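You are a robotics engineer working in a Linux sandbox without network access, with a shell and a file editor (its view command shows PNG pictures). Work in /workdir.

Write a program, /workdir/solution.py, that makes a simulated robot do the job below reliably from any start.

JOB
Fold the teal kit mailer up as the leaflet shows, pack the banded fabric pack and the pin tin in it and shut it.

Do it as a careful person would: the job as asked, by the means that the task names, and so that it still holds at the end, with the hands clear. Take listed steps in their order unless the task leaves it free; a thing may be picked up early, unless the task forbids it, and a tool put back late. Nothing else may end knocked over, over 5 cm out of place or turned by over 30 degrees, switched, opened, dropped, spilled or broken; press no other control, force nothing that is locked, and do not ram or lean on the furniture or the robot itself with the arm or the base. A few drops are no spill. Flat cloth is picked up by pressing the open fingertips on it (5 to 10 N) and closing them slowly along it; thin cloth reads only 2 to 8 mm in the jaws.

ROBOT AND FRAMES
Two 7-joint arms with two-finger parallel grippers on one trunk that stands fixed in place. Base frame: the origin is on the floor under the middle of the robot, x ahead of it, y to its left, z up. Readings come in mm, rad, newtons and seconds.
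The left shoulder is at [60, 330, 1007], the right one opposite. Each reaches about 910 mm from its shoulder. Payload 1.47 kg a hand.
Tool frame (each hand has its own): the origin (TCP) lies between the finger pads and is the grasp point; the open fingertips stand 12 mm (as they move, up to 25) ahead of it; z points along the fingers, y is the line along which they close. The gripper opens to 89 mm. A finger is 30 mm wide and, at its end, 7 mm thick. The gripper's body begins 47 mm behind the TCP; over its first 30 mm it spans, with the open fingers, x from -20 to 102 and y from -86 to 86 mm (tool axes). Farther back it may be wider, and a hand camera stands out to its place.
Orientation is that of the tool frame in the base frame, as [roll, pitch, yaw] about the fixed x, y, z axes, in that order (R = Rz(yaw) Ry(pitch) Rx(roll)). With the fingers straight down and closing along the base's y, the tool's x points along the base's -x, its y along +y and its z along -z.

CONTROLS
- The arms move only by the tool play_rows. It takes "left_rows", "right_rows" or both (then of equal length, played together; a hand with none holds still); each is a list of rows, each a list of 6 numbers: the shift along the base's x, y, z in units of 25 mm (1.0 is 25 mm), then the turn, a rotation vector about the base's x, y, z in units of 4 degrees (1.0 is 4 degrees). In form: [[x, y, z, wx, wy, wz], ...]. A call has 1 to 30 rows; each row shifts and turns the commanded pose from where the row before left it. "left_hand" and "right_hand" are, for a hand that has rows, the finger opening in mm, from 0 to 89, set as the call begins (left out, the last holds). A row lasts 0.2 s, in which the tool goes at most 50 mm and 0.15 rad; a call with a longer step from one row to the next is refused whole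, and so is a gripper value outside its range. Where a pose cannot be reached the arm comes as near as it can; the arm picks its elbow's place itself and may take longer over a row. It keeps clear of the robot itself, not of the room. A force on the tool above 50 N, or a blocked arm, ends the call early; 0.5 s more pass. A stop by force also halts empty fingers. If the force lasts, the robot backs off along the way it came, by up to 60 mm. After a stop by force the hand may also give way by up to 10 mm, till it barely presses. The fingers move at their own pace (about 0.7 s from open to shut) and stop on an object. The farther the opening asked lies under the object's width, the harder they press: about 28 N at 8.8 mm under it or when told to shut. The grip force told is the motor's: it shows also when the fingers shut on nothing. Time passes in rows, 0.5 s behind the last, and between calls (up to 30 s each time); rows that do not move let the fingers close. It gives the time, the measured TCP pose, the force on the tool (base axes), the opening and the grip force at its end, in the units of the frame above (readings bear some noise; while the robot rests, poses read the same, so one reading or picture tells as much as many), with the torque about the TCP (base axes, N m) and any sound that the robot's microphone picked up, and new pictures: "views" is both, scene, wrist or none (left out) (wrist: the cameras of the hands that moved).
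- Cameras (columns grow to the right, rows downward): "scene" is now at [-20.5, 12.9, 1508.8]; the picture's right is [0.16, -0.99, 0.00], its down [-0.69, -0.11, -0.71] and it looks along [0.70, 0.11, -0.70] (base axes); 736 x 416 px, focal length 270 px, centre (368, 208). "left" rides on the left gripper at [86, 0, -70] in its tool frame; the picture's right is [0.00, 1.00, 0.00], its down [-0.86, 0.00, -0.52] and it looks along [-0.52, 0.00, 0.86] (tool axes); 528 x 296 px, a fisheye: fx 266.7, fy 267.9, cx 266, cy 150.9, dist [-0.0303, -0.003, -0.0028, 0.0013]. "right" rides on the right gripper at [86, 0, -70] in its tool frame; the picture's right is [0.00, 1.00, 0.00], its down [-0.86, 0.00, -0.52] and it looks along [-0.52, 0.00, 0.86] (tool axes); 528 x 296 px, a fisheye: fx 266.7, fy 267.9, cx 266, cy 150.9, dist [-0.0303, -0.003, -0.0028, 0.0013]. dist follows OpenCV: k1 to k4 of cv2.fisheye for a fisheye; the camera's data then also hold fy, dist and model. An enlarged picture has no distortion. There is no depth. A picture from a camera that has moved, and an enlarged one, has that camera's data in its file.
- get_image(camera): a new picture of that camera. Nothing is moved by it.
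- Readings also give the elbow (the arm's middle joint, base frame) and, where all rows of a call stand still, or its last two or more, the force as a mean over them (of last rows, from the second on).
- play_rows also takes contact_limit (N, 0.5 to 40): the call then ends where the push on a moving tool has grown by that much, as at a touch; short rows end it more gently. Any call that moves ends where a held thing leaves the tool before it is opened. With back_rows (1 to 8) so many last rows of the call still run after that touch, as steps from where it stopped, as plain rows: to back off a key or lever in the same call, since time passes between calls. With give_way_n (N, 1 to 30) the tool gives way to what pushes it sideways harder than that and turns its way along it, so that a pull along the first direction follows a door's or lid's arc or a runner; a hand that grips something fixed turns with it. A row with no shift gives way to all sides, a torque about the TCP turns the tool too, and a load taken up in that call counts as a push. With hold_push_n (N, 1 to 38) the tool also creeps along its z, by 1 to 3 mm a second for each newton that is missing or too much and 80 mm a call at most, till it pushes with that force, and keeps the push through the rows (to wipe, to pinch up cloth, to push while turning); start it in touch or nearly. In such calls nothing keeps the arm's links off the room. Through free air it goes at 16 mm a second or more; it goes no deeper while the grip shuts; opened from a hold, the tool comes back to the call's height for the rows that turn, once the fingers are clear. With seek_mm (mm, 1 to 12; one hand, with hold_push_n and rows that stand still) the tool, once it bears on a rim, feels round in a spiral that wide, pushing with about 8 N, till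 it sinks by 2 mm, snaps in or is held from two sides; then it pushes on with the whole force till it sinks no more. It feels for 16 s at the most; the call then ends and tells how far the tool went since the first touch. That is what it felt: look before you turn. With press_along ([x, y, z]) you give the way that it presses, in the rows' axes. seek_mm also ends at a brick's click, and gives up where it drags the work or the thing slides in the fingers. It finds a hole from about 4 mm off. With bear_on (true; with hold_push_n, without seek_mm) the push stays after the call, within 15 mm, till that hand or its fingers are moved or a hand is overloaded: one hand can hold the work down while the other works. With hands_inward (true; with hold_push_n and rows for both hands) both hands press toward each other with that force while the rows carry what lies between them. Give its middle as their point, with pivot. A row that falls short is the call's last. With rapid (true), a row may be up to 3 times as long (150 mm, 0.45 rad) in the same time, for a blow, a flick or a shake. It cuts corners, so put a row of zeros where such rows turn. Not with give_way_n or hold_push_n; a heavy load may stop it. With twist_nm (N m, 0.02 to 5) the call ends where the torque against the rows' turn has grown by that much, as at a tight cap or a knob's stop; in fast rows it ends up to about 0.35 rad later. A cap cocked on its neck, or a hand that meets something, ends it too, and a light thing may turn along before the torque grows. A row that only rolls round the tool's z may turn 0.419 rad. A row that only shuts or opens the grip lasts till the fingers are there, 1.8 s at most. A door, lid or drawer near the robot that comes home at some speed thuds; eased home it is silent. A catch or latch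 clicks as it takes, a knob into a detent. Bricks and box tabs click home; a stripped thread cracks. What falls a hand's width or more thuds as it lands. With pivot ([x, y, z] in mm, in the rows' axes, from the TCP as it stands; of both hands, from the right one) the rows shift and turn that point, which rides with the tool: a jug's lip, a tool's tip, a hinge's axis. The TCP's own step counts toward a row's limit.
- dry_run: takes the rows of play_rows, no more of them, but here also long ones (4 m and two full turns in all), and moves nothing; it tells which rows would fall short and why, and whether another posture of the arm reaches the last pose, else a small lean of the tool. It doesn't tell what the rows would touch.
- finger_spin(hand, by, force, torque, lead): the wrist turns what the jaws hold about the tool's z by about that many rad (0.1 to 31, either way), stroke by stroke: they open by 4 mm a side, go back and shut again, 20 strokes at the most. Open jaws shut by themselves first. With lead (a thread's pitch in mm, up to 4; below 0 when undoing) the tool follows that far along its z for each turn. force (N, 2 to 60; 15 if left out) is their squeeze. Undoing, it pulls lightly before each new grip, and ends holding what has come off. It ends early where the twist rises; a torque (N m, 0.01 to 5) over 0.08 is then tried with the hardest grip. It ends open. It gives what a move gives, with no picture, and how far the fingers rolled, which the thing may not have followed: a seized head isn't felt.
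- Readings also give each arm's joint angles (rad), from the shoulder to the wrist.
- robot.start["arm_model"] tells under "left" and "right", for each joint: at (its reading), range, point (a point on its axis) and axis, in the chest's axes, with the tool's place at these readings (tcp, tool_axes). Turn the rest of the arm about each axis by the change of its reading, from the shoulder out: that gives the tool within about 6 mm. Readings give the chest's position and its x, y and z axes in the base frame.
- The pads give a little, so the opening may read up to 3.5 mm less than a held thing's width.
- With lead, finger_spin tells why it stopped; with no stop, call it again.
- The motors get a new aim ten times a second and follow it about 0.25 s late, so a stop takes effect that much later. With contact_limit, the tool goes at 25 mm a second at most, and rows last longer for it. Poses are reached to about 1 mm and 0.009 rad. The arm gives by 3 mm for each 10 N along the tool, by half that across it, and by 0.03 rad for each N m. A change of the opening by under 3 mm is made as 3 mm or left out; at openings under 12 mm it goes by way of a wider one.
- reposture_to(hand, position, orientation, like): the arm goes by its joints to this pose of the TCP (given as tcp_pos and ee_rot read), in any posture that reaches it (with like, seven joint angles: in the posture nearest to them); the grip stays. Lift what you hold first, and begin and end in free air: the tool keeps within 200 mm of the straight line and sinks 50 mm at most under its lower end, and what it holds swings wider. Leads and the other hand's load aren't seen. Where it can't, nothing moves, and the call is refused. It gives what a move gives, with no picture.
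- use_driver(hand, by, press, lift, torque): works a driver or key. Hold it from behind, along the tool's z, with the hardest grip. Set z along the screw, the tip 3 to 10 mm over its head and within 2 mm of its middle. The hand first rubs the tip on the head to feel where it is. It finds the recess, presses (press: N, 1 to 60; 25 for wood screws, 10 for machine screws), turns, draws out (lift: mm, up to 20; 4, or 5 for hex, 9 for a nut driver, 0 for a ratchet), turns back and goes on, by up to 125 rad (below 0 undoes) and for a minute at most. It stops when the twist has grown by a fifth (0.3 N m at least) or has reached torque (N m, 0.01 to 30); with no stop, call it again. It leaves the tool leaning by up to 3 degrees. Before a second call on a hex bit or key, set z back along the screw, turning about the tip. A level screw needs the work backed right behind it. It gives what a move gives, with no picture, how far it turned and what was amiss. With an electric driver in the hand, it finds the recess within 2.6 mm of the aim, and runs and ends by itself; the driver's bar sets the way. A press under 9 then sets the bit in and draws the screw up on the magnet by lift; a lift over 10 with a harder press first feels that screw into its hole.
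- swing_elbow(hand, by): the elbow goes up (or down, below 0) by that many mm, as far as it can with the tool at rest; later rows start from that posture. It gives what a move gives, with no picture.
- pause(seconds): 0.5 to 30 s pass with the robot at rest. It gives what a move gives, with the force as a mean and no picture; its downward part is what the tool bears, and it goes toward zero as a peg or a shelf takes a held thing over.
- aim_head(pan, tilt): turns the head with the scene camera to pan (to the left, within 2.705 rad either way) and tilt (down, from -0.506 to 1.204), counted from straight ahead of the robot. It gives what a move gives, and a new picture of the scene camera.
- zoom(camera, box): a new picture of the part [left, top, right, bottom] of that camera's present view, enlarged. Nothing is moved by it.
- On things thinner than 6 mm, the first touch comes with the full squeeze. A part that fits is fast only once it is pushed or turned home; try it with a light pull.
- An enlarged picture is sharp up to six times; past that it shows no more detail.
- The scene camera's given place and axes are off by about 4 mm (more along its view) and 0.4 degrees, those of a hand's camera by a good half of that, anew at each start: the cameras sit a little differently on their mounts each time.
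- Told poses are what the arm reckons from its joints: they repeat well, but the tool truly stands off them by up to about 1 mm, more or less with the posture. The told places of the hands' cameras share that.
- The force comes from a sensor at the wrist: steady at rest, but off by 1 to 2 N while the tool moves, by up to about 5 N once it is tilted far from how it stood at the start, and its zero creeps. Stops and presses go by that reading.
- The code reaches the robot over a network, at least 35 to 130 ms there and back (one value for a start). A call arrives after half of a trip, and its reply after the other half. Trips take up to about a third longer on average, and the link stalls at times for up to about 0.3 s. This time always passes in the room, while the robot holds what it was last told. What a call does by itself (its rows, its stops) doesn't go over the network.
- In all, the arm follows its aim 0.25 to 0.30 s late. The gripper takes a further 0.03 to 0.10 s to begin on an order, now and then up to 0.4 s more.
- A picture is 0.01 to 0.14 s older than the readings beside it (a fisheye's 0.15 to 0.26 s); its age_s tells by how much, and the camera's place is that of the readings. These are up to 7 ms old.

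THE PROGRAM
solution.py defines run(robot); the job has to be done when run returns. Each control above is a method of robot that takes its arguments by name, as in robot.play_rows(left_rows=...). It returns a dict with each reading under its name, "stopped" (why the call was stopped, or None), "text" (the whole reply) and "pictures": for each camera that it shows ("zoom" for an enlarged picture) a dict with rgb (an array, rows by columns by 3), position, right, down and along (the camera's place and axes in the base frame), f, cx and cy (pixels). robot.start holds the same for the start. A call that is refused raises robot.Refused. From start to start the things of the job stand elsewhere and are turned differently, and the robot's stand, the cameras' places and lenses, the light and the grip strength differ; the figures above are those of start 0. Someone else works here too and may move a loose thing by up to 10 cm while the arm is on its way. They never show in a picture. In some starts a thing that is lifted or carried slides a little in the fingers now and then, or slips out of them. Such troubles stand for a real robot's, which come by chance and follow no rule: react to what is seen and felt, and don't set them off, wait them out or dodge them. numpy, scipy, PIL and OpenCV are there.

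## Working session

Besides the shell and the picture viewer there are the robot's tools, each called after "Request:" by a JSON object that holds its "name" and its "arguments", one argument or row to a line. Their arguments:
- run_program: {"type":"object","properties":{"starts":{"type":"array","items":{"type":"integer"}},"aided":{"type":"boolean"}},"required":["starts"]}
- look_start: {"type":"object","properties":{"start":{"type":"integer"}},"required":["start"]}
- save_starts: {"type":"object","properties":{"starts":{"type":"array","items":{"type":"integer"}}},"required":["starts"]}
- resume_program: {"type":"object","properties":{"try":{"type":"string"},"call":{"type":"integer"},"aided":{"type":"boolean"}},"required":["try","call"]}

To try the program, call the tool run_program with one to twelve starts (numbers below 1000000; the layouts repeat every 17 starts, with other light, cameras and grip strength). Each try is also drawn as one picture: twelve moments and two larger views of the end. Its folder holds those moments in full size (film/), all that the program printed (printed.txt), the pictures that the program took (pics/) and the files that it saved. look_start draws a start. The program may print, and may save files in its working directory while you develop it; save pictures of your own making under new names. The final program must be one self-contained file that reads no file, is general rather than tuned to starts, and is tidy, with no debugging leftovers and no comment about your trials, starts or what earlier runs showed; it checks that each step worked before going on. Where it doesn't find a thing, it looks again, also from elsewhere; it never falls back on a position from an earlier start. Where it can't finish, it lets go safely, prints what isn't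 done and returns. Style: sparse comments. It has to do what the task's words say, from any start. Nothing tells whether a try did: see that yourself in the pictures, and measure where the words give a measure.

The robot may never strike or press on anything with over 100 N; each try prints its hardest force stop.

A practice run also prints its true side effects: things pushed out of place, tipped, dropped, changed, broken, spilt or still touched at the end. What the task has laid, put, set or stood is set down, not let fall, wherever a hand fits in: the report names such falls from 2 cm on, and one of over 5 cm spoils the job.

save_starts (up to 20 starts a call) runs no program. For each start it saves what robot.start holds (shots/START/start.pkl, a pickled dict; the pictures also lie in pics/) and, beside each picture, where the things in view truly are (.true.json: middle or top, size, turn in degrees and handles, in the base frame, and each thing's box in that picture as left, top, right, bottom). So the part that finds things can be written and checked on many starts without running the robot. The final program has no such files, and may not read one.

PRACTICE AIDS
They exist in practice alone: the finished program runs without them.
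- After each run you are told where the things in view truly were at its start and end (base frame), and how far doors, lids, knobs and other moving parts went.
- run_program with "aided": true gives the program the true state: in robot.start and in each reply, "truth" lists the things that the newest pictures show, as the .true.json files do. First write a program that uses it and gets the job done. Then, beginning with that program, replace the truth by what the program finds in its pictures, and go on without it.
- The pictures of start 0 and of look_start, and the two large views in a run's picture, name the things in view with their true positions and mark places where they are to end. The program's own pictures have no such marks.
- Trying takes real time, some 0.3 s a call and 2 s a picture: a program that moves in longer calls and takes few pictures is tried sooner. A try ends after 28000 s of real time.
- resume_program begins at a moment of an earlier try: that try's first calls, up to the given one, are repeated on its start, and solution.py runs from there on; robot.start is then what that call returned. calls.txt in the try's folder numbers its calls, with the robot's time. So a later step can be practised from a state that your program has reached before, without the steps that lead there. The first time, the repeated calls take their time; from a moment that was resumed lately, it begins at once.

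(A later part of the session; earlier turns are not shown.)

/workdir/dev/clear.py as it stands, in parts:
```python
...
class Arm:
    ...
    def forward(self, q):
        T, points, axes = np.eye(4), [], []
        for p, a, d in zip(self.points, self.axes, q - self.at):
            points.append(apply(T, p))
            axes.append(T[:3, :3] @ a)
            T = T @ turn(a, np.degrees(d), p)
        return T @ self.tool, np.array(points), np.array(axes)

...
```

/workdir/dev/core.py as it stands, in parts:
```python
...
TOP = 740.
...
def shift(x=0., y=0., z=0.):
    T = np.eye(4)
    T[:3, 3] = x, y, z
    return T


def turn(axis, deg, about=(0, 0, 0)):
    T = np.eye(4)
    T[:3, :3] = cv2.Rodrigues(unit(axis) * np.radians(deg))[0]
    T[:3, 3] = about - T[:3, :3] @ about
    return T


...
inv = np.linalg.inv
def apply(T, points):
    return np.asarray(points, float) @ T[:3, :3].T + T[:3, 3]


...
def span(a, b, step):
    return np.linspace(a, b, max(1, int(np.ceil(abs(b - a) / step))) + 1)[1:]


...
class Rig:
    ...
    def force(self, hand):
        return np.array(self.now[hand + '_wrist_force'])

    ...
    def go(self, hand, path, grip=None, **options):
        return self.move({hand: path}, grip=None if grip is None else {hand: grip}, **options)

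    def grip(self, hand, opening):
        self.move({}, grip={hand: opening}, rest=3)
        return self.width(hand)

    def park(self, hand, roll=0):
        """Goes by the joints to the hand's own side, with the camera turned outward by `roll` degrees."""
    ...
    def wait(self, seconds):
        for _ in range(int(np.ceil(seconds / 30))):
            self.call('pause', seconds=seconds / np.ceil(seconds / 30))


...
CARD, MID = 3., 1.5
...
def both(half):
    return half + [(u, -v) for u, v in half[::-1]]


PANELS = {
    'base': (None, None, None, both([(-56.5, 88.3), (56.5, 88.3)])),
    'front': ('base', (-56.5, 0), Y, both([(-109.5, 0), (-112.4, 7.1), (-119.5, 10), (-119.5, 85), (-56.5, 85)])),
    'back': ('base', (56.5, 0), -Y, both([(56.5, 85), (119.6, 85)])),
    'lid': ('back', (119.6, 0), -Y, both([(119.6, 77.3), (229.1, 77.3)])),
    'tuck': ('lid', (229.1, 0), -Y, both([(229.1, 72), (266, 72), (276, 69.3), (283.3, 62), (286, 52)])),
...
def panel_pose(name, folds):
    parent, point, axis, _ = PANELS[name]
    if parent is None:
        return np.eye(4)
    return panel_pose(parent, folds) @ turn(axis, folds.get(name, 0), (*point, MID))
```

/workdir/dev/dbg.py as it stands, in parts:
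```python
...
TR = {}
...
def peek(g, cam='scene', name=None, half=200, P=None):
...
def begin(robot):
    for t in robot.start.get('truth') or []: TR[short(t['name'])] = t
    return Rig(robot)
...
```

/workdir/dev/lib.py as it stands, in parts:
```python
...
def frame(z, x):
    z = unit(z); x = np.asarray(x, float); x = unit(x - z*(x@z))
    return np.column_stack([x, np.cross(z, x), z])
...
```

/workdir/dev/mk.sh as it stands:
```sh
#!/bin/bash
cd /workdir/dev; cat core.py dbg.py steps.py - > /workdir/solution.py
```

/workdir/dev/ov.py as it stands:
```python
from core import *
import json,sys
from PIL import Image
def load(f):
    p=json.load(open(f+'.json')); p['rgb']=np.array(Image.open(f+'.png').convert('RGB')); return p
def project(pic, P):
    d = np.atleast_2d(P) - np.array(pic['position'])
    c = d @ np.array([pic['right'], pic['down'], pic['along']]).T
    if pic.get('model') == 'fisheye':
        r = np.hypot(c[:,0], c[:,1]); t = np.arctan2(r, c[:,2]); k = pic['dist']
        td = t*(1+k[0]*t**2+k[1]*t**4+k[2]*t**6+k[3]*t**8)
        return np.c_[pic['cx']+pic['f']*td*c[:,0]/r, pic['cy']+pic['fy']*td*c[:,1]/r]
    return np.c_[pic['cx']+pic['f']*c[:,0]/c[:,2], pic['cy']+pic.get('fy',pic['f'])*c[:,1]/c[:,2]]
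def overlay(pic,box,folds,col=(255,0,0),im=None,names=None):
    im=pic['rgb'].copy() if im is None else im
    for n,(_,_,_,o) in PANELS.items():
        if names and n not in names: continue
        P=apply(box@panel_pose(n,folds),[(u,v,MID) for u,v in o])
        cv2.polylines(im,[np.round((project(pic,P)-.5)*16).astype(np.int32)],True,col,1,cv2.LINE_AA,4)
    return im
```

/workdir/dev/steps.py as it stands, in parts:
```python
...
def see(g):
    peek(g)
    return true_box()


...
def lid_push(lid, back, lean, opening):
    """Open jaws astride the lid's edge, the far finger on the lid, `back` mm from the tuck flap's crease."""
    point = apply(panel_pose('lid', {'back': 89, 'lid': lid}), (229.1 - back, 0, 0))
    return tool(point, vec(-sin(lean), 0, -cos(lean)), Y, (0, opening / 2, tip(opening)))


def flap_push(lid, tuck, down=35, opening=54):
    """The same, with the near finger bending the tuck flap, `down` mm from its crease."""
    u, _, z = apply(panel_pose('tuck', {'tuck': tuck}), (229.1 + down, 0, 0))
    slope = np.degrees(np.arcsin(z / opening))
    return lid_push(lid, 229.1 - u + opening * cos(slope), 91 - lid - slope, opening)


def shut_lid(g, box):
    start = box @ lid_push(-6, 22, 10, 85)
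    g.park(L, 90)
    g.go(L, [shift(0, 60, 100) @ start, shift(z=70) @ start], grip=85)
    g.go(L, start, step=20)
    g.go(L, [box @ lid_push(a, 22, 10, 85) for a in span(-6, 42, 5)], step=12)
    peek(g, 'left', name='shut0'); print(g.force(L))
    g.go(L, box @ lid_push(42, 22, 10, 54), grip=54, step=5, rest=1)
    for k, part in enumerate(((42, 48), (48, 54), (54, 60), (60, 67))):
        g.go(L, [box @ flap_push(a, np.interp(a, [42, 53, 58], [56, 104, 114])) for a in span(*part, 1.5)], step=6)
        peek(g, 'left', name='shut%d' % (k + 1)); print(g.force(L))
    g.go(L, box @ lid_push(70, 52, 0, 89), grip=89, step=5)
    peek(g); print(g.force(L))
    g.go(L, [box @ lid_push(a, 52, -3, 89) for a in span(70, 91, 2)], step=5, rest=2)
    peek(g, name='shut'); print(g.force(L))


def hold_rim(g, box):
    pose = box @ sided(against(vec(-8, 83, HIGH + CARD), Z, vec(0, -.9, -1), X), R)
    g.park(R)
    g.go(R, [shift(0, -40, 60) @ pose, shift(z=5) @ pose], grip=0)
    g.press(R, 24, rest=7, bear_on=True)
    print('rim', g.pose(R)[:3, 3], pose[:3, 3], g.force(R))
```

```bash
cd /workdir/dev; python3 - <<'EOF'
s=open('steps.py').read()
i=s.index('def shut_lid'); j=s.index('def hold_rim')
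s=s[:i]+'''def shut_lid(g, box):
    start, astride = box @ lid_push(-6, 22, 10, 85), box @ lid_push(50, 20, 20, 54)
    g.park(L, 90)
    g.go(L, [shift(0, 60, 100) @ start, shift(z=70) @ start], grip=85)
    g.go(L, start, step=20)
    g.go(L, [box @ lid_push(a, 24, 10 + a / 4, 85) for a in span(-6, 35, 5)] + [astride], step=12)
    peek(g, 'left', name='shut0'); print(g.force(L))
    g.grip(L, 54)
    peek(g, 'left', name='shut1'); print(g.force(L))
    g.go(L, [box @ flap_push(np.interp(a, [60, 100, 114], [50, 52, 56]), a) for a in span(56, 114, 5)], step=6)
    peek(g, 'left', name='shut2'); print(g.force(L))
    g.go(L, [box @ flap_push(a, 114) for a in span(56, 69, 2)], step=6)
    peek(g, 'left', name='shut3'); print(g.force(L))
    g.go(L, [box @ lid_push(69 + 3 * k, 52 - 32 * k, 25 * k - 15, 54) for k in span(0, 1, .15)], step=6)
    peek(g, 'left', name='shut4'); print(g.force(L))
    g.go(L, [box @ lid_push(a, 20, 6, 54) for a in span(72, 92, 2)], step=5, rest=2)
    peek(g, name='shut'); print(g.force(L), g.now['text'][:200])


'''+s[j:]
open('steps.py','w').write(s)
EOF
cd ..; dev/mk.sh <<'EOF'
def run(robot):
    g = begin(robot)
    shut_lid(g, see(g))
    print('CALL', g.n)
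    g.go(L, shift(z=60) @ g.aim[L], step=10)
    peek(g, name='free')
EOF
```

```text
(no output)
```

Request:
{"name": "resume_program", "arguments": {
  "try": "runs/038_start4",
  "call": 366,
  "aided": true
}}

```text
start 4: the program ran to its end; ended at 885 s after 18 calls; force stops 0; side effects: kit box right side is still touched; kit box right roll is still touched; picture: runs/042_start4/film.png
truly, at the start (base frame, mm): teal kit mailer middle [630.0, -135.0, 741.0], turned 17.0 degrees; banded fabric pack middle [552.0, 222.0, 749.0], turned -69.0 degrees; teal kit mailer inside top [628.0, -132.0, 743.0], turned 17.0 degrees; pin tin middle [632.0, -372.0, 749.0], turned -121.0 degrees; teal kit mailer left lid wing middle [483.0, 3.0, 741.0], turned to 0.0 degrees (shut 90.0, open 0.0); teal kit mailer tuck flap middle [555.0, 111.0, 741.0], turned to -0.0 degrees (shut 90.0, open 0.0); teal kit mailer lid middle [579.0, 32.0, 741.0], turned to -0.0 degrees (shut 90.0, open 0.0); teal kit mailer left inner wall middle [448.0, -190.0, 741.0], turned to 0.0 degrees (shut 90.0, open 0.0); teal kit mailer left wall top middle [481.0, -180.0, 741.0], turned to 0.0 degrees (shut 90.0, open 0.0); teal kit mailer left outer wall middle [515.0, -170.0, 741.0], turned to -0.0 degrees (shut 90.0, open 0.0); teal kit mailer left back ear middle [499.0, -84.0, 741.0], turned to 0.0 degrees (shut 90.0, open 0.0); teal kit mailer left front ear middle [549.0, -250.0, 741.0], turned to -0.0 degrees (shut 90.0, open 0.0); teal kit mailer back wall middle [604.0, -51.0, 741.0], turned to -0.0 degrees (shut 90.0, open 0.0); teal kit mailer right lid wing middle [675.0, 61.0, 741.0], turned to 0.0 degrees (shut 90.0, open 0.0); teal kit mailer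 right back ear middle [710.0, -21.0, 741.0], turned to 0.0 degrees (shut 90.0, open 0.0); teal kit mailer front wall middle [655.0, -219.0, 741.0], turned to 0.0 degrees (shut 90.0, open 0.0)
truly, at the end (base frame, mm): teal kit mailer middle [475.0, 1.0, 741.0], turned -90.0 degrees; teal kit mailer right wall top middle [475.0, -83.0, 804.0], turned to 93.0 degrees (shut 90.0, open 0.0); teal kit mailer right lid wing middle [476.0, -73.0, 781.0], turned to 99.0 degrees (shut 90.0, open 0.0); teal kit mailer right outer wall middle [475.0, -87.0, 773.0], turned to 90.4 degrees (shut 90.0, open 0.0); teal kit mailer right inner wall middle [475.0, -80.0, 773.0], turned to 86.3 degrees (shut 90.0, open 0.0); teal kit mailer lid middle [475.0, 1.0, 804.0], turned to 89.6 degrees (shut 90.0, open 0.0); teal kit mailer tuck flap middle [421.0, 1.0, 775.0], turned to 90.0 degrees (shut 90.0, open 0.0); teal kit mailer front wall middle [418.0, 1.0, 773.0], turned to 89.2 degrees (shut 90.0, open 0.0); teal kit mailer back wall middle [531.0, 1.0, 773.0], turned to 91.2 degrees (shut 90.0, open 0.0); teal kit mailer left wall top middle [475.0, 86.0, 804.0], turned to 92.0 degrees (shut 90.0, open 0.0); teal kit mailer left lid wing middle [475.0, 74.0, 781.0], turned to 98.9 degrees (shut 90.0, open 0.0); teal kit mailer left front ear middle [443.0, 86.0, 772.0], turned to 89.5 degrees (shut 90.0, open 0.0); teal kit mailer left inner wall middle [475.0, 82.0, 773.0], turned to 87.4 degrees (shut 90.0, open 0.0); teal kit mailer left outer wall middle [474.0, 89.0, 773.0], turned to 89.6 degrees (shut 90.0, open 0.0)
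truly, parts that move: teal kit mailer left lid wing turns from 90 (shut) to 0 (open) degrees: 0 at the start, 0 to 99 on the way, 98.9 at the end; teal kit mailer tuck flap turns from 90 (shut) to 0 (open) degrees: -0 at the start, -0 to 112.2 on the way, 90 at the end; teal kit mailer lid turns from 90 (shut) to 0 (open) degrees: -0 at the start, -0.2 to 89.6 on the way, 89.6 at the end; teal kit mailer left inner wall turns from 90 (shut) to 0 (open) degrees: 0 at the start, 0 to 87.4 on the way, 87.4 at the end; teal kit mailer left wall top turns from 90 (shut) to 0 (open) degrees: 0 at the start, 0 to 92.4 on the way, 92 at the end; teal kit mailer left outer wall turns from 90 (shut) to 0 (open) degrees: -0 at the start, -0 to 89.6 on the way, 89.6 at the end; teal kit mailer left back ear turns from 90 (shut) to 0 (open) degrees: 0 at the start, 0 to 0 on the way, 0 at the end; teal kit mailer left front ear turns from 90 (shut) to 0 (open) degrees: -0 at the start, -0 to 89.5 on the way, 89.5 at the end
     box [474.0, 1.0, 741.0] -90.0 tilt 0 bac=89 fro=90 linn=87 lwin=99 lout=90 ltop=92 rinn=86 rwin=99 rout=90 rtop=93 tuc=56
    shut0 box [475.0, 1.0, 741.0] -90.0 tilt 0 bac=91 fro=90 linn=87 lwin=99 lout=90 ltop=92 lid=36 rinn=86 rwin=99 rout=90 rtop=93 tuc=56
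[ 0.2 -1.2  2.3]
    shut1 box [475.0, 1.0, 741.0] -90.0 tilt 0 bac=91 fro=90 linn=87 lwin=99 lout=90 ltop=92 lid=46 rinn=86 rwin=99 rout=90 rtop=93 tuc=56
[ 0.7 -0.4  1.1]
    shut2 box [475.0, 1.0, 741.0] -90.0 tilt 0 bac=91 fro=90 linn=87 lwin=99 lout=90 ltop=92 lid=52 rinn=86 rwin=99 rout=90 rtop=93 tuc=111
[-3.1  0.   3.1]
    shut3 box [475.0, 1.0, 741.0] -90.0 tilt 0 bac=91 fro=90 linn=87 lwin=99 ltop=92 lid=64 rfear=90 rinn=86 rwin=99 rout=90 rtop=93 tuc=112
[-0.7 -0.5  2.7]
#13 t879 l p[437.3   1.  851. ] F[ 1.4 -0.4  1. ] w54.0 
     stopped in row 4 (left hand): the held thing left the tool; the commanded pose is now the measured one
    shut4 box [475.0, 1.0, 741.0] -90.0 tilt 0 bac=91 fro=89 lfear=90 linn=87 lwin=99 ltop=92 lid=66 rinn=86 rwin=99 rout=90 rtop=93 tuc=104
[ 1.4 -0.4  1. ]
    shut box [475.0, 1.0, 741.0] -90.0 tilt 0 fro=89 lfear=90 linn=87 lwin=99 lout=90 ltop=92 lid=90 rinn=86 rwin=99 rout=90 rtop=93 tuc=90
        back~ lid 132
[ 0.2 -0.6  1.6] 5.47 times; it has an f, cx and cy of its own
CALL 16
    free box [475.0, 1.0, 741.0] -90.0 tilt 0 bac=91 fro=89 lfear=90 linn=87 lwin=99 ltop=92 lid=90 rinn=86 rwin=99 rout=90 rtop=93 tuc=90
```

```bash
cd /workdir
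tail -2 runs/042_start4/calls.txt; dev/mk.sh <<'EOF'
def run(robot):
    g = begin(robot)
    g.go(R, shift(0, -30, 60) @ g.aim[R], step=15)
    g.park(R); g.park(L)
    for i in range(4):
        peek(g, name='end')
        g.wait(30)
    print(TR['lid'], TR['tuck'])
EOF
```

```text
383 885.2 s play_rows
384 885.2 s zoom
```

Request:
{"name": "resume_program", "arguments": {
  "try": "runs/042_start4",
  "call": 384,
  "aided": true
}}

```text
start 4: the program ran to its end; ended at 1015 s after 11 calls; force stops 0; side effects: none; picture: runs/043_start4/film.png
truly, at the start (base frame, mm): teal kit mailer middle [630.0, -135.0, 741.0], turned 17.0 degrees; banded fabric pack middle [552.0, 222.0, 749.0], turned -69.0 degrees; teal kit mailer inside top [628.0, -132.0, 743.0], turned 17.0 degrees; pin tin middle [632.0, -372.0, 749.0], turned -121.0 degrees; teal kit mailer left lid wing middle [483.0, 3.0, 741.0], turned to 0.0 degrees (shut 90.0, open 0.0); teal kit mailer tuck flap middle [555.0, 111.0, 741.0], turned to -0.0 degrees (shut 90.0, open 0.0); teal kit mailer lid middle [579.0, 32.0, 741.0], turned to -0.0 degrees (shut 90.0, open 0.0); teal kit mailer left inner wall middle [448.0, -190.0, 741.0], turned to 0.0 degrees (shut 90.0, open 0.0); teal kit mailer left wall top middle [481.0, -180.0, 741.0], turned to 0.0 degrees (shut 90.0, open 0.0); teal kit mailer left outer wall middle [515.0, -170.0, 741.0], turned to -0.0 degrees (shut 90.0, open 0.0); teal kit mailer left back ear middle [499.0, -84.0, 741.0], turned to 0.0 degrees (shut 90.0, open 0.0); teal kit mailer left front ear middle [549.0, -250.0, 741.0], turned to -0.0 degrees (shut 90.0, open 0.0); teal kit mailer back wall middle [604.0, -51.0, 741.0], turned to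 -0.0 degrees (shut 90.0, open 0.0); teal kit mailer right lid wing middle [675.0, 61.0, 741.0], turned to 0.0 degrees (shut 90.0, open 0.0); teal kit mailer right back ear middle [710.0, -21.0, 741.0], turned to 0.0 degrees (shut 90.0, open 0.0); teal kit mailer front wall middle [655.0, -219.0, 741.0], turned to 0.0 degrees (shut 90.0, open 0.0)
truly, at the end (base frame, mm): teal kit mailer middle [475.0, 1.0, 741.0], turned -90.0 degrees; banded fabric pack middle [478.0, 33.0, 752.0], turned -179.0 degrees; teal kit mailer inside top [479.0, 1.0, 743.0], turned -90.0 degrees; pin tin middle [478.0, -34.0, 752.0], turned 0.0 degrees; teal kit mailer left wall top middle [475.0, 86.0, 804.0], turned to 92.0 degrees (shut 90.0, open 0.0); teal kit mailer right wall top middle [475.0, -84.0, 804.0], turned to 93.0 degrees (shut 90.0, open 0.0); teal kit mailer left outer wall middle [474.0, 89.0, 773.0], turned to 89.6 degrees (shut 90.0, open 0.0); teal kit mailer right outer wall middle [475.0, -88.0, 773.0], turned to 89.6 degrees (shut 90.0, open 0.0); teal kit mailer left inner wall middle [475.0, 82.0, 773.0], turned to 87.4 degrees (shut 90.0, open 0.0); teal kit mailer right inner wall middle [475.0, -81.0, 773.0], turned to 86.4 degrees (shut 90.0, open 0.0); teal kit mailer left lid wing middle [475.0, 74.0, 781.0], turned to 98.9 degrees (shut 90.0, open 0.0); teal kit mailer right lid wing middle [476.0, -73.0, 781.0], turned to 99.0 degrees (shut 90.0, open 0.0); teal kit mailer lid middle [475.0, 1.0, 804.0], turned to 89.6 degrees (shut 90.0, open 0.0); red napkin middle [745.0, 374.0, 762.0], its own corners [[656.0, 460.0, 759.0], [655.0, 294.0, 744.0], [824.0, 294.0, 771.0], [820.0, 459.0, 779.0]], 42% lying open; teal kit mailer tuck flap middle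 [421.0, 1.0, 775.0], turned to 90.0 degrees (shut 90.0, open 0.0); teal kit mailer front wall middle [418.0, 1.0, 773.0], turned to 89.2 degrees (shut 90.0, open 0.0)
truly, parts that move: teal kit mailer left lid wing turns from 90 (shut) to 0 (open) degrees: 0 at the start, 0 to 99 on the way, 98.9 at the end; teal kit mailer tuck flap turns from 90 (shut) to 0 (open) degrees: -0 at the start, -0 to 112.2 on the way, 90 at the end; teal kit mailer lid turns from 90 (shut) to 0 (open) degrees: -0 at the start, -0.2 to 89.6 on the way, 89.6 at the end; teal kit mailer left inner wall turns from 90 (shut) to 0 (open) degrees: 0 at the start, 0 to 87.4 on the way, 87.4 at the end; teal kit mailer left wall top turns from 90 (shut) to 0 (open) degrees: 0 at the start, 0 to 92.4 on the way, 92 at the end; teal kit mailer left outer wall turns from 90 (shut) to 0 (open) degrees: -0 at the start, -0 to 89.6 on the way, 89.6 at the end; teal kit mailer left back ear turns from 90 (shut) to 0 (open) degrees: 0 at the start, 0 to 0 on the way, 0 at the end; teal kit mailer left front ear turns from 90 (shut) to 0 (open) degrees: -0 at the start, -0 to -0 on the way, -0 at the end
    end box [475.0, 1.0, 741.0] -90.0 tilt 0 fro=89 linn=87 lwin=99 lout=90 ltop=92 lid=90 rinn=86 rwin=99 rout=90 rtop=93 tuc=90
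        back~ lid 132
    end box [475.0, 1.0, 741.0] -90.0 tilt 0 fro=89 linn=87 lwin=99 lout=90 ltop=92 lid=90 rinn=86 rwin=99 rout=90 rtop=93 tuc=90
        back~ lid 132
    end box [475.0, 1.0, 741.0] -90.0 tilt 0 fro=89 linn=87 lwin=99 lout=90 ltop=92 lid=90 rinn=86 rwin=99 rout=90 rtop=93 tuc=90
        back~ lid 132
    end box [475.0, 1.0, 741.0] -90.0 tilt 0 fro=89 linn=87 lwin=99 lout=90 ltop=92 lid=90 rinn=86 rwin=99 rout=90 rtop=93 tuc=90
        back~ lid 132
{'name': 'teal kit mailer lid', 'centre': [475.0, 1.0, 804.0], 'moves': 'turns', 'axis': [0.01, -1.0, 0.0], 'pivot': [530.0, 1.0, 804.0], 'now': 89.6, 'shut_open': [90.0, 0.0]} {'name': 'teal kit mailer tuck flap', 'centre': [421.0, 1.0, 775.0], 'handles': [[421.0, 1.0, 755.0]], 'moves': 'turns', 'axis': [0.01, -1.0, 0.0], 'pivot': [421.0, 1.0, 803.0], 'now': 90.0, 'shut_open': [90.0, 0.0]}
```

View /workdir/runs/043_start4/end.png

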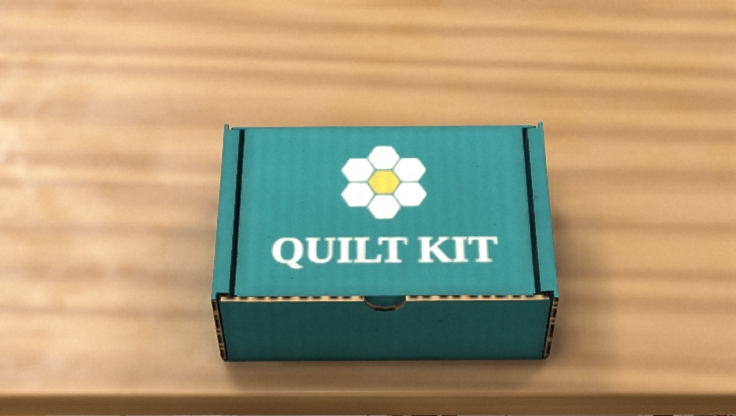

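```bash
cd /workdir
cd dev; cat > /tmp/t.py <<'EOF'
from ov import *
tiles=[]
for s in range(17):
    pic=load(f'../shots/{s}/pics/000_scene')
    xs,ys=np.arange(1000.,340,-2.5),np.arange(800.,-800,-2.5)
    P=np.stack(np.broadcast_arrays(xs[:,None],ys[None],740.),-1)
    q=project(pic,P.reshape(-1,3)).reshape(len(xs),len(ys),2).astype(np.float32)
    im=cv2.remap(pic['rgb'],q-.5,None,cv2.INTER_LINEAR); cv2.putText(im,str(s),(5,20),0,.7,(255,0,0),2); tiles.append(im)
tiles.append(0*im)
Image.fromarray(np.vstack([np.hstack(tiles[i:i+3]) for i in range(0,18,3)])).save('/tmp/m.png')
EOF
PYTHONPATH=$PYTHONPATH:. python3 /tmp/t.py
```

```text
(no output)
```

View /tmp/m.png

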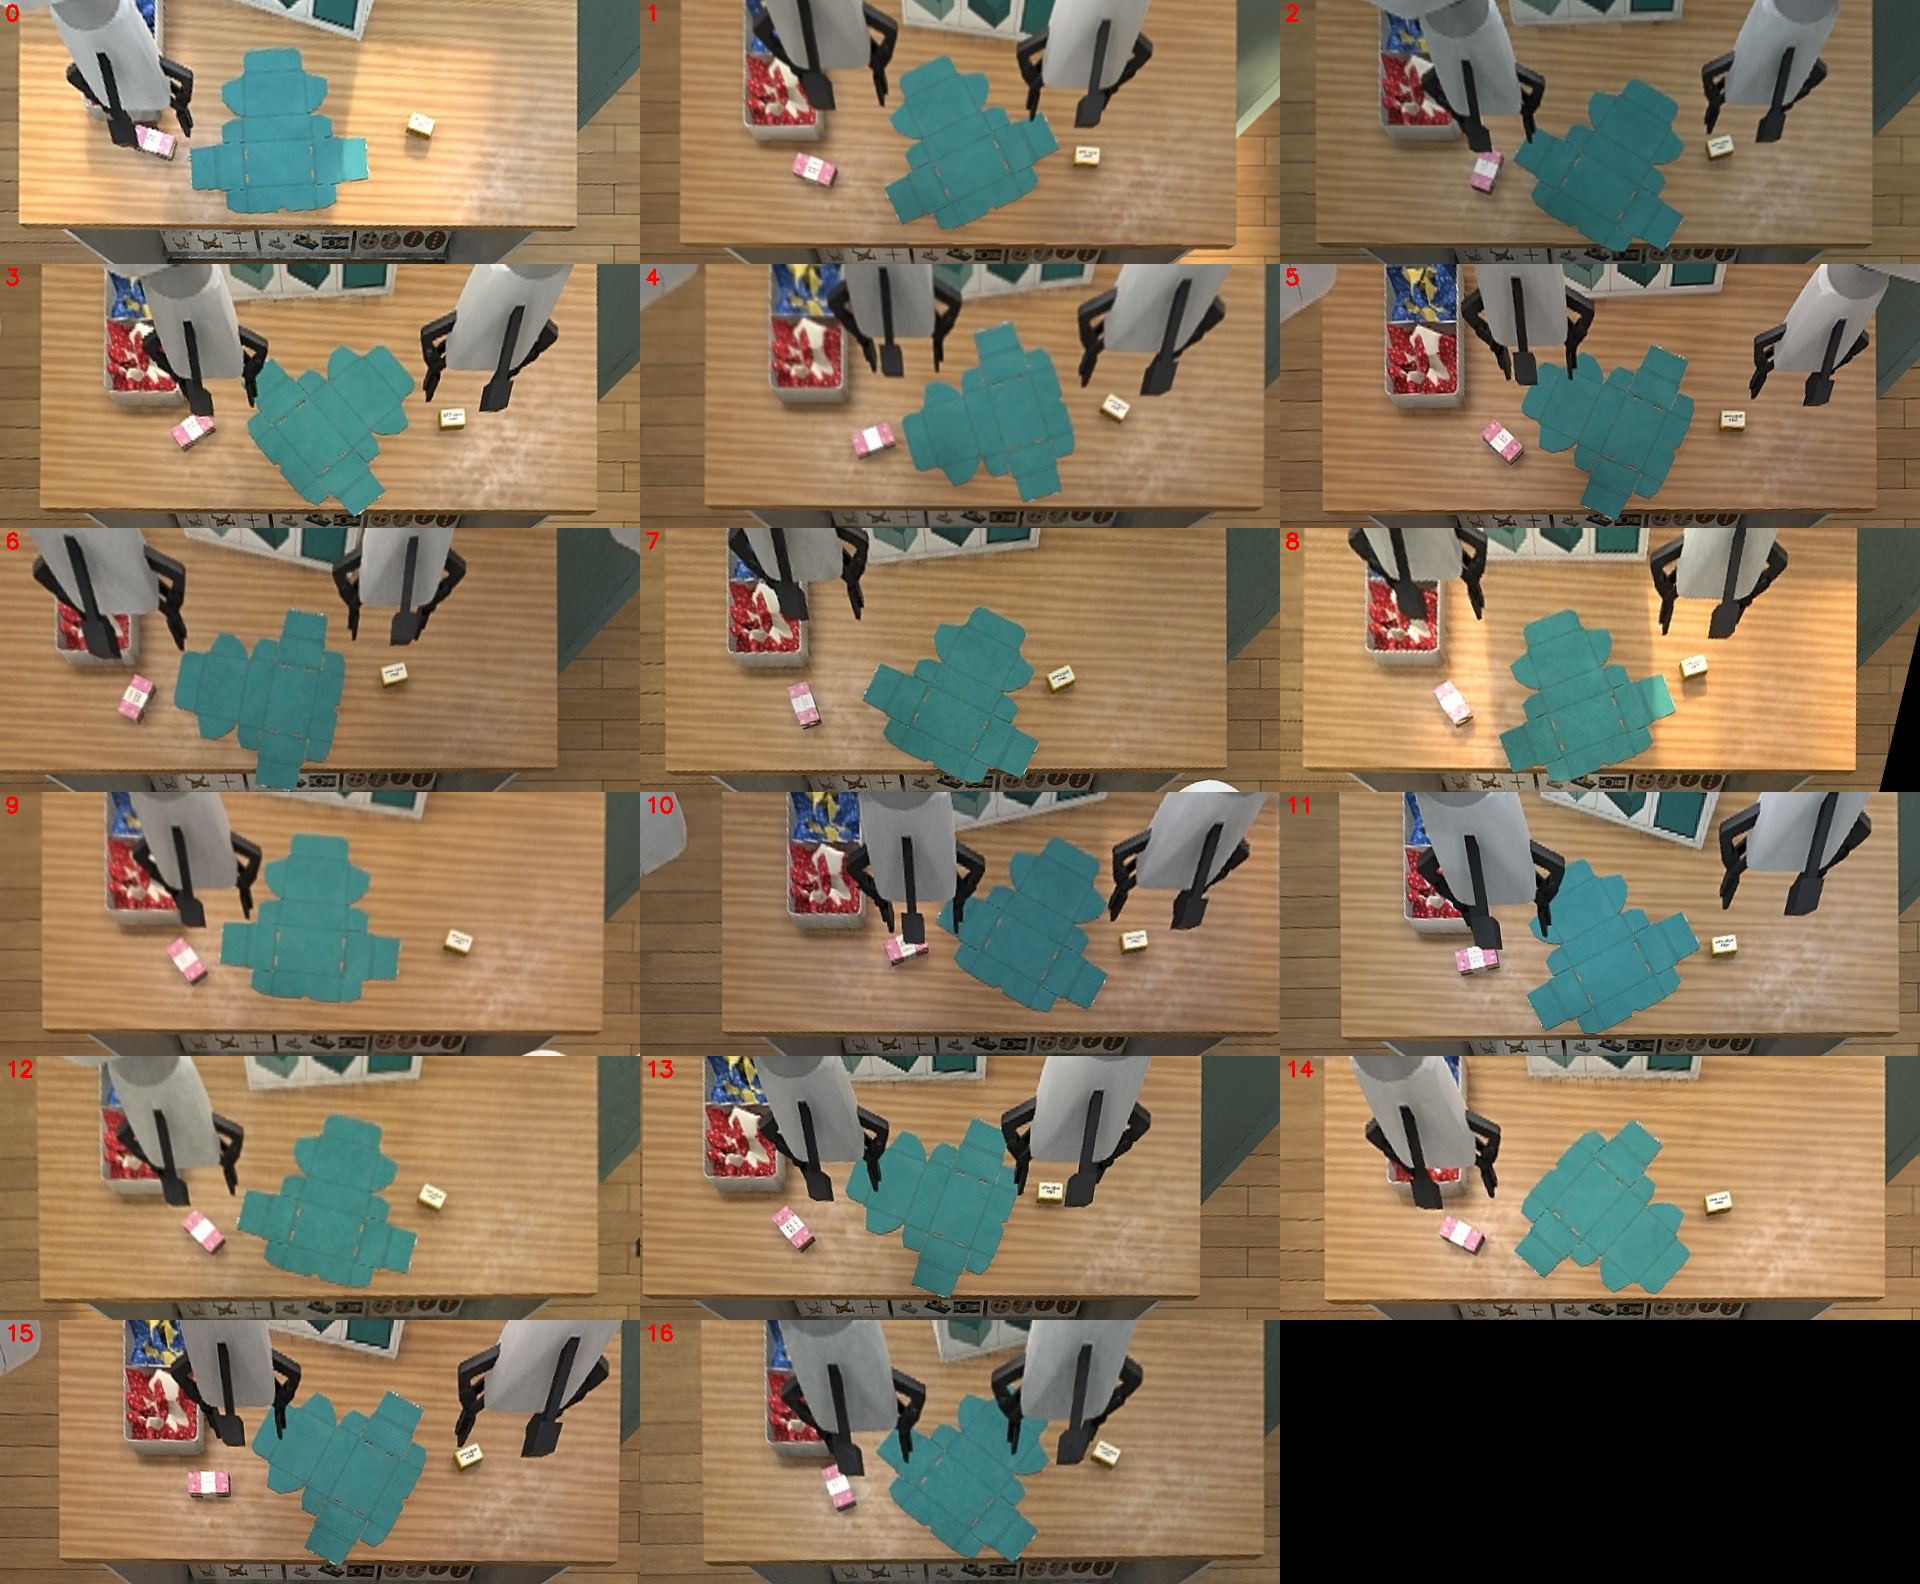

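```bash
cd /workdir/dev; ls ../runs/034_start4/pics | head -8; cat ../runs/034_start4/pics/$(ls ../runs/034_start4/pics | grep json | sed -n 2p); cat > vision.py <<'EOF'


def rim(outline, step=6):
    corners = np.array([(*p, 0) for p in outline], float)
    return np.concatenate([np.linspace(a, b, int(np.linalg.norm(b - a) / step) + 1, endpoint=False)
                           for a, b in zip(corners, np.roll(corners, -1, 0))])


def oblong(u0, u1, half):
    return rim(both([(u0, half), (u1, half)]), 4)


RIMS = {name: rim(panel[3]) for name, panel in PANELS.items()}


def carried(name):
    return [name] + [n for child, panel in PANELS.items() if panel[0] == name for n in carried(child)]


def ramp(value, low, high):
    return np.clip((value - low) / (high - low), 0, 1)


def teal(r, g, b):
    return ramp((np.minimum(g, b) - r) / (np.minimum(g, b) + 12), .05, .3)


def pink(r, g, b):
    return ramp((np.minimum(r, b) - g) / (r + 20), .01, .08)


def white(r, g, b):
    return ramp(np.minimum(r, b) / (np.maximum(r, g) + 10), .4, .75)


class View:
    def __init__(self, picture, correction=np.eye(4)):
        self.picture, self.eye = picture, apply(correction, picture['position'])
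        self.axes = correction[:3, :3] @ np.transpose([picture[k] for k in ('right', 'down', 'along')])
        self.planes = cv2.split(picture['rgb'].astype(np.float32))

    def project(self, points):
        p, ray = self.picture, (points - self.eye) @ self.axes
        if p.get('model') == 'fisheye':
            off = np.hypot(ray[..., :1], ray[..., 1:2]) + 1e-9
            angle = np.arctan2(off, ray[..., 2:])
            scale = angle * np.polyval([*p['dist'][::-1], 1], angle ** 2) / off
        else:
            scale = 1 / np.maximum(ray[..., 2:], 1)
        return (ray[..., :2] * scale * (p['f'], p.get('fy', p['f'])) + (p['cx'] - .5, p['cy'] - .5)).astype(np.float32)

    def sample(self, image, points):
        return cv2.remap(image, self.project(points), None, cv2.INTER_LINEAR)

    def slope(self, tint, blur, point):
        """The tint's gradient, blurred by `blur` mm at that point and scaled to 1 on a clean edge."""
        sigma = max(.8, blur * self.picture['f'] / np.linalg.norm(point - self.eye))
        image = cv2.GaussianBlur(tint(*self.planes), (0, 0), sigma)
        return np.dstack(np.gradient(image)[::-1]) * np.float32(2.5 * sigma)

    def contrast(self, slope, loops, shifts=np.zeros((1, 3))):
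        """For each shift, how clearly the tint begins at these closed lines."""
        normals = []
        for loop in loops:
            q = self.project(loop)
            n = (np.roll(q, -1, 0) - np.roll(q, 1, 0))[:, ::-1] * (1, -1)
            normals.append(-np.sign((n * (q - q.mean(0))).sum()) * n / (np.linalg.norm(n, axis=1)[:, None] + 1e-6))
        return (self.sample(slope, np.concatenate(loops) + shifts[:, None]) * np.concatenate(normals)).sum(2).mean(1)

    def match(self, tint, loops, pose, reach, swing, blur):
        """Shifts and turns `pose` on the level till the loops fit; gives it with its contrast."""
        points = np.concatenate(loops)
        middle = points.mean(0)
        size = np.linalg.norm((points - middle)[:, :2], axis=1).mean()
        while blur > .3:
            slope, notch = self.slope(tint, max(blur, 1.2), apply(pose, middle)), np.degrees(blur / size)
            steps = blur * np.arange(-(reach // blur), reach // blur + 1)
            shifts, found = np.array([(x, y, 0) for x in steps for y in steps]), []
            for angle in notch * np.arange(-(swing // notch), swing // notch + 1):
                turned = pose @ turn(Z, angle, middle)
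                fit = self.contrast(slope, [apply(turned, loop) for loop in loops], shifts)
                found.append((fit.max(), shift(*shifts[fit.argmax()]) @ turned))
            fit, pose = max(found, key=lambda f: f[0])
            reach, swing, blur = 1.6 * blur, 1.6 * notch, blur / 2
        return pose, fit

    def faces(self, box, folds, names=PANELS):
        """The rims of the panels' faces that are turned to the camera, in the box's frame."""
        poses = {name: panel_pose(name, folds) for name in names}
        return [apply(T, RIMS[name] + CARD * Z * (apply(inv(box @ T), self.eye)[2] > MID)) for name, T in poses.items()]

    def angle(self, box, folds, name, low=-10, high=110):
        slope, angles = self.slope(teal, 1.6, box[:3, 3]), np.arange(low, high + 1)
        fits = [self.contrast(slope, [apply(box, f) for f in self.faces(box, {**folds, name: a}, carried(name))])[0]
                for a in angles]
        return angles[np.argmax(fits)], max(fits)


def yaw(T):
    return np.degrees(np.arctan2(T[1, 0], T[0, 0]))
EOF
cat > /tmp/t.py <<'EOF'
from ov import *
import time
exec(open('vision.py').read())
for s in range(17):
    pic=load(f'../shots/{s}/pics/000_scene'); tr={t['name']:t for t in json.load(open(f'../shots/{s}/pics/000_scene.true.json'))['things']}
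    v=View(pic); t0=time.time(); g=shift(540,0,TOP)
    T,fit=v.match(teal,v.faces(g,{}),g,220,180,14)
    m=tr['teal kit mailer']; out='%2d blank err %s %.1f fit %.2f %.1fs'%(s,(T[:2,3]-m['centre'][:2]).round(1),(yaw(T)-m['yaw']+90)%360-180,fit,time.time()-t0)
    for n,tint,loops,y in (('banded fabric pack',pink,[oblong(-50,-15,26),oblong(15,50,26)],330),('pin tin',white,[oblong(-27,27,17)],-330)):
        t0=time.time(); T,fit=v.match(tint,loops,shift(600,y,TOP+18),240,90,5)
        if n in tr: m=tr[n]; out+=' | %s %.0f fit %.2f %.1fs'%((T[:2,3]-m['centre'][:2]).round(1),(yaw(T)-m['yaw']+90)%180-90,fit,time.time()-t0)
    print(out)
EOF
PYTHONPATH=$PYTHONPATH:. python3 /tmp/t.py
```

```text
268_scene.json
268_scene.png
273_zoom.json
273_zoom.png
275_zoom.json
275_zoom.png
277_zoom.json
277_zoom.png
{"position": [-24.5, -0.4, 1501.1], "right": [-0.005, -1.0, 0.0], "down": [-0.7666, 0.0038, -0.6422], "along": [0.6421, -0.0032, -0.7666], "f": 1576.4, "cx": 373.5, "cy": 82.1, "age_s": 0.031} 0 blank err [-9.5  3.6] -0.4 fit 0.21 5.0s | [-7.3  4.6] -2 fit 0.42 1.9s | [-11.7   4.4] -2 fit 0.45 0.5s
 1 blank err [-6.4  2.7] -0.0 fit 0.15 5.4s | [-3.5 -1.7] -1 fit 0.30 1.7s | [-8.6  5.7] 3 fit 0.49 0.5s
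 2 blank err [-6.1 11.2] -0.1 fit 0.19 5.5s | [-6.  10.7] 1 fit 0.48 1.8s | [-8.1 13.9] 0 fit 0.43 0.5s
 3 blank err [-10.6   1.9] -0.8 fit 0.16 5.6s | [-5.1  0.8] 1 fit 0.19 1.8s | [-14.2   2.9] 2 fit 0.51 0.5s
 4 blank err [-1.3 -8.3] -0.5 fit 0.18 5.5s | [-4.2 -7. ] -2 fit 0.27 1.8s | [-3.2 -8. ] -1 fit 0.45 0.5s
 5 blank err [-10.2   2.4] 0.9 fit 0.15 5.6s | [-14.6   2.8] 1 fit 0.36 1.9s | [-10.7   5.9] 3 fit 0.55 0.5s
 6 blank err [3.  9.9] 0.3 fit 0.21 5.3s | [ 5.1 11.3] -1 fit 0.27 1.9s | [5.4 9. ] -1 fit 0.54 0.5s
 7 blank err [ 0.8 -9.5] 0.5 fit 0.22 5.4s | [-1.9 -5.8] 1 fit 0.26 1.7s | [  3.8 -10.9] 1 fit 0.57 0.5s
 8 blank err [1.3 0. ] 0.2 fit 0.14 5.3s | [-11.6   1.6] -36 fit 0.01 1.7s | [-2.5  4.6] 2 fit 0.53 0.5s
 9 blank err [11.9 -4.8] -0.4 fit 0.18 5.2s | [10.8 -8.2] -0 fit 0.21 1.7s | [ 8.8 -6.4] -1 fit 0.48 0.5s
10 blank err [ 3.3 -2.5] -0.5 fit 0.19 4.8s | [ 3.8 -2.2] 2 fit 0.33 1.7s | [ 2.2 -1.6] -0 fit 0.53 0.5s
11 blank err [-3.6  1.5] 0.4 fit 0.20 4.9s | [-6.2  0.8] 2 fit 0.47 1.6s | [-0.8  3.5] 0 fit 0.47 0.5s
12 blank err [4.9 5.3] 0.4 fit 0.17 5.0s | [0.9 0.2] 1 fit 0.16 1.5s | [7.3 6.6] -0 fit 0.52 0.5s
13 blank err [ 6.6 -2.8] -0.4 fit 0.18 4.8s | [ 7.2 -6.2] -0 fit 0.32 1.5s | [ 5.1 -1.7] -1 fit 0.55 0.4s
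14 blank err [-2.2 -5. ] -0.1 fit 0.20 4.8s | [-2.8 -7. ] -0 fit 0.30 1.5s | [-0.2 -6.8] 1 fit 0.52 0.5s
15 blank err [4.3 0.6] -0.2 fit 0.21 4.8s | [8.8 0.2] -2 fit 0.36 1.6s | [2.8 0.2] 1 fit 0.55 0.5s
16 blank err [ 8.6 -1.9] 0.1 fit 0.19 4.7s | [ 4.4 -4.1] -0 fit 0.40 1.4s | [13.4 -3.5] 0 fit 0.46 0.4s
```

```bash
cd /workdir/dev; cat > /tmp/t.py <<'EOF'
from ov import *
exec(open('vision.py').read())
tiles=[]
for s in range(17):
    col=[]
    for cam,n in (('scene','banded fabric pack'),('left','banded fabric pack'),('scene','pin tin'),('right','pin tin')):
        pic=load(f'../shots/{s}/pics/000_{cam}'); tr={t['name']:t for t in json.load(open(f'../shots/{s}/pics/000_scene.true.json'))['things']}
        v=View(pic); m=tr[n]; T=shift(*m['centre'][:2],758)@turn(Z,m['yaw'])
        u,w=np.meshgrid(np.arange(-80.,80),np.arange(-55.,55),indexing='ij')
        col.append(v.sample(pic['rgb'],apply(T,np.dstack([u,w,0*u]))))
    tiles.append(np.vstack(col))
Image.fromarray(np.hstack(tiles)).save('/tmp/m.png')
for s in (0,2,8,12,14):
    print(s,'pink',np.median(tiles[s][160+105:160+125,40:70].reshape(-1,3),0),np.median(tiles[s][105:120,45:65].reshape(-1,3),0),'band',np.median(tiles[s][72:88,45:65].reshape(-1,3),0),'wood',np.median(tiles[s][:12].reshape(-1,3),0),'label',np.percentile(tiles[s][320+65:320+95,48:62].reshape(-1,3),80,axis=0),'wood',np.median(tiles[s][320:335].reshape(-1,3),0))
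EOF
PYTHONPATH=$PYTHONPATH:. python3 /tmp/t.py
```

```text
0 pink [254. 213. 239.] [251. 204. 233.] band [243.5 243.  242. ] wood [44. 46. 48.] label [255. 255. 241.] wood [250. 201. 139.]
2 pink [254. 193. 218.] [176. 127. 144.] band [198. 200. 202.] wood [119.5 102.   82. ] label [191. 192. 177.] wood [130. 110.  82.]
8 pink [255. 255. 255.] [253. 225. 228.] band [254. 253. 254.] wood [191. 146. 102.] label [254. 251. 237.] wood [253. 192. 118.]
12 pink [206. 162. 176.] [240. 165. 177.] band [255. 254. 253.] wood [171. 136.  98.] label [255. 252. 218.] wood [179. 140.  92.]
14 pink [254. 198. 220.] [251. 178. 193.] band [255. 253. 252.] wood [199.5 164.  130. ] label [252. 252. 242.] wood [197. 152. 104.]
```

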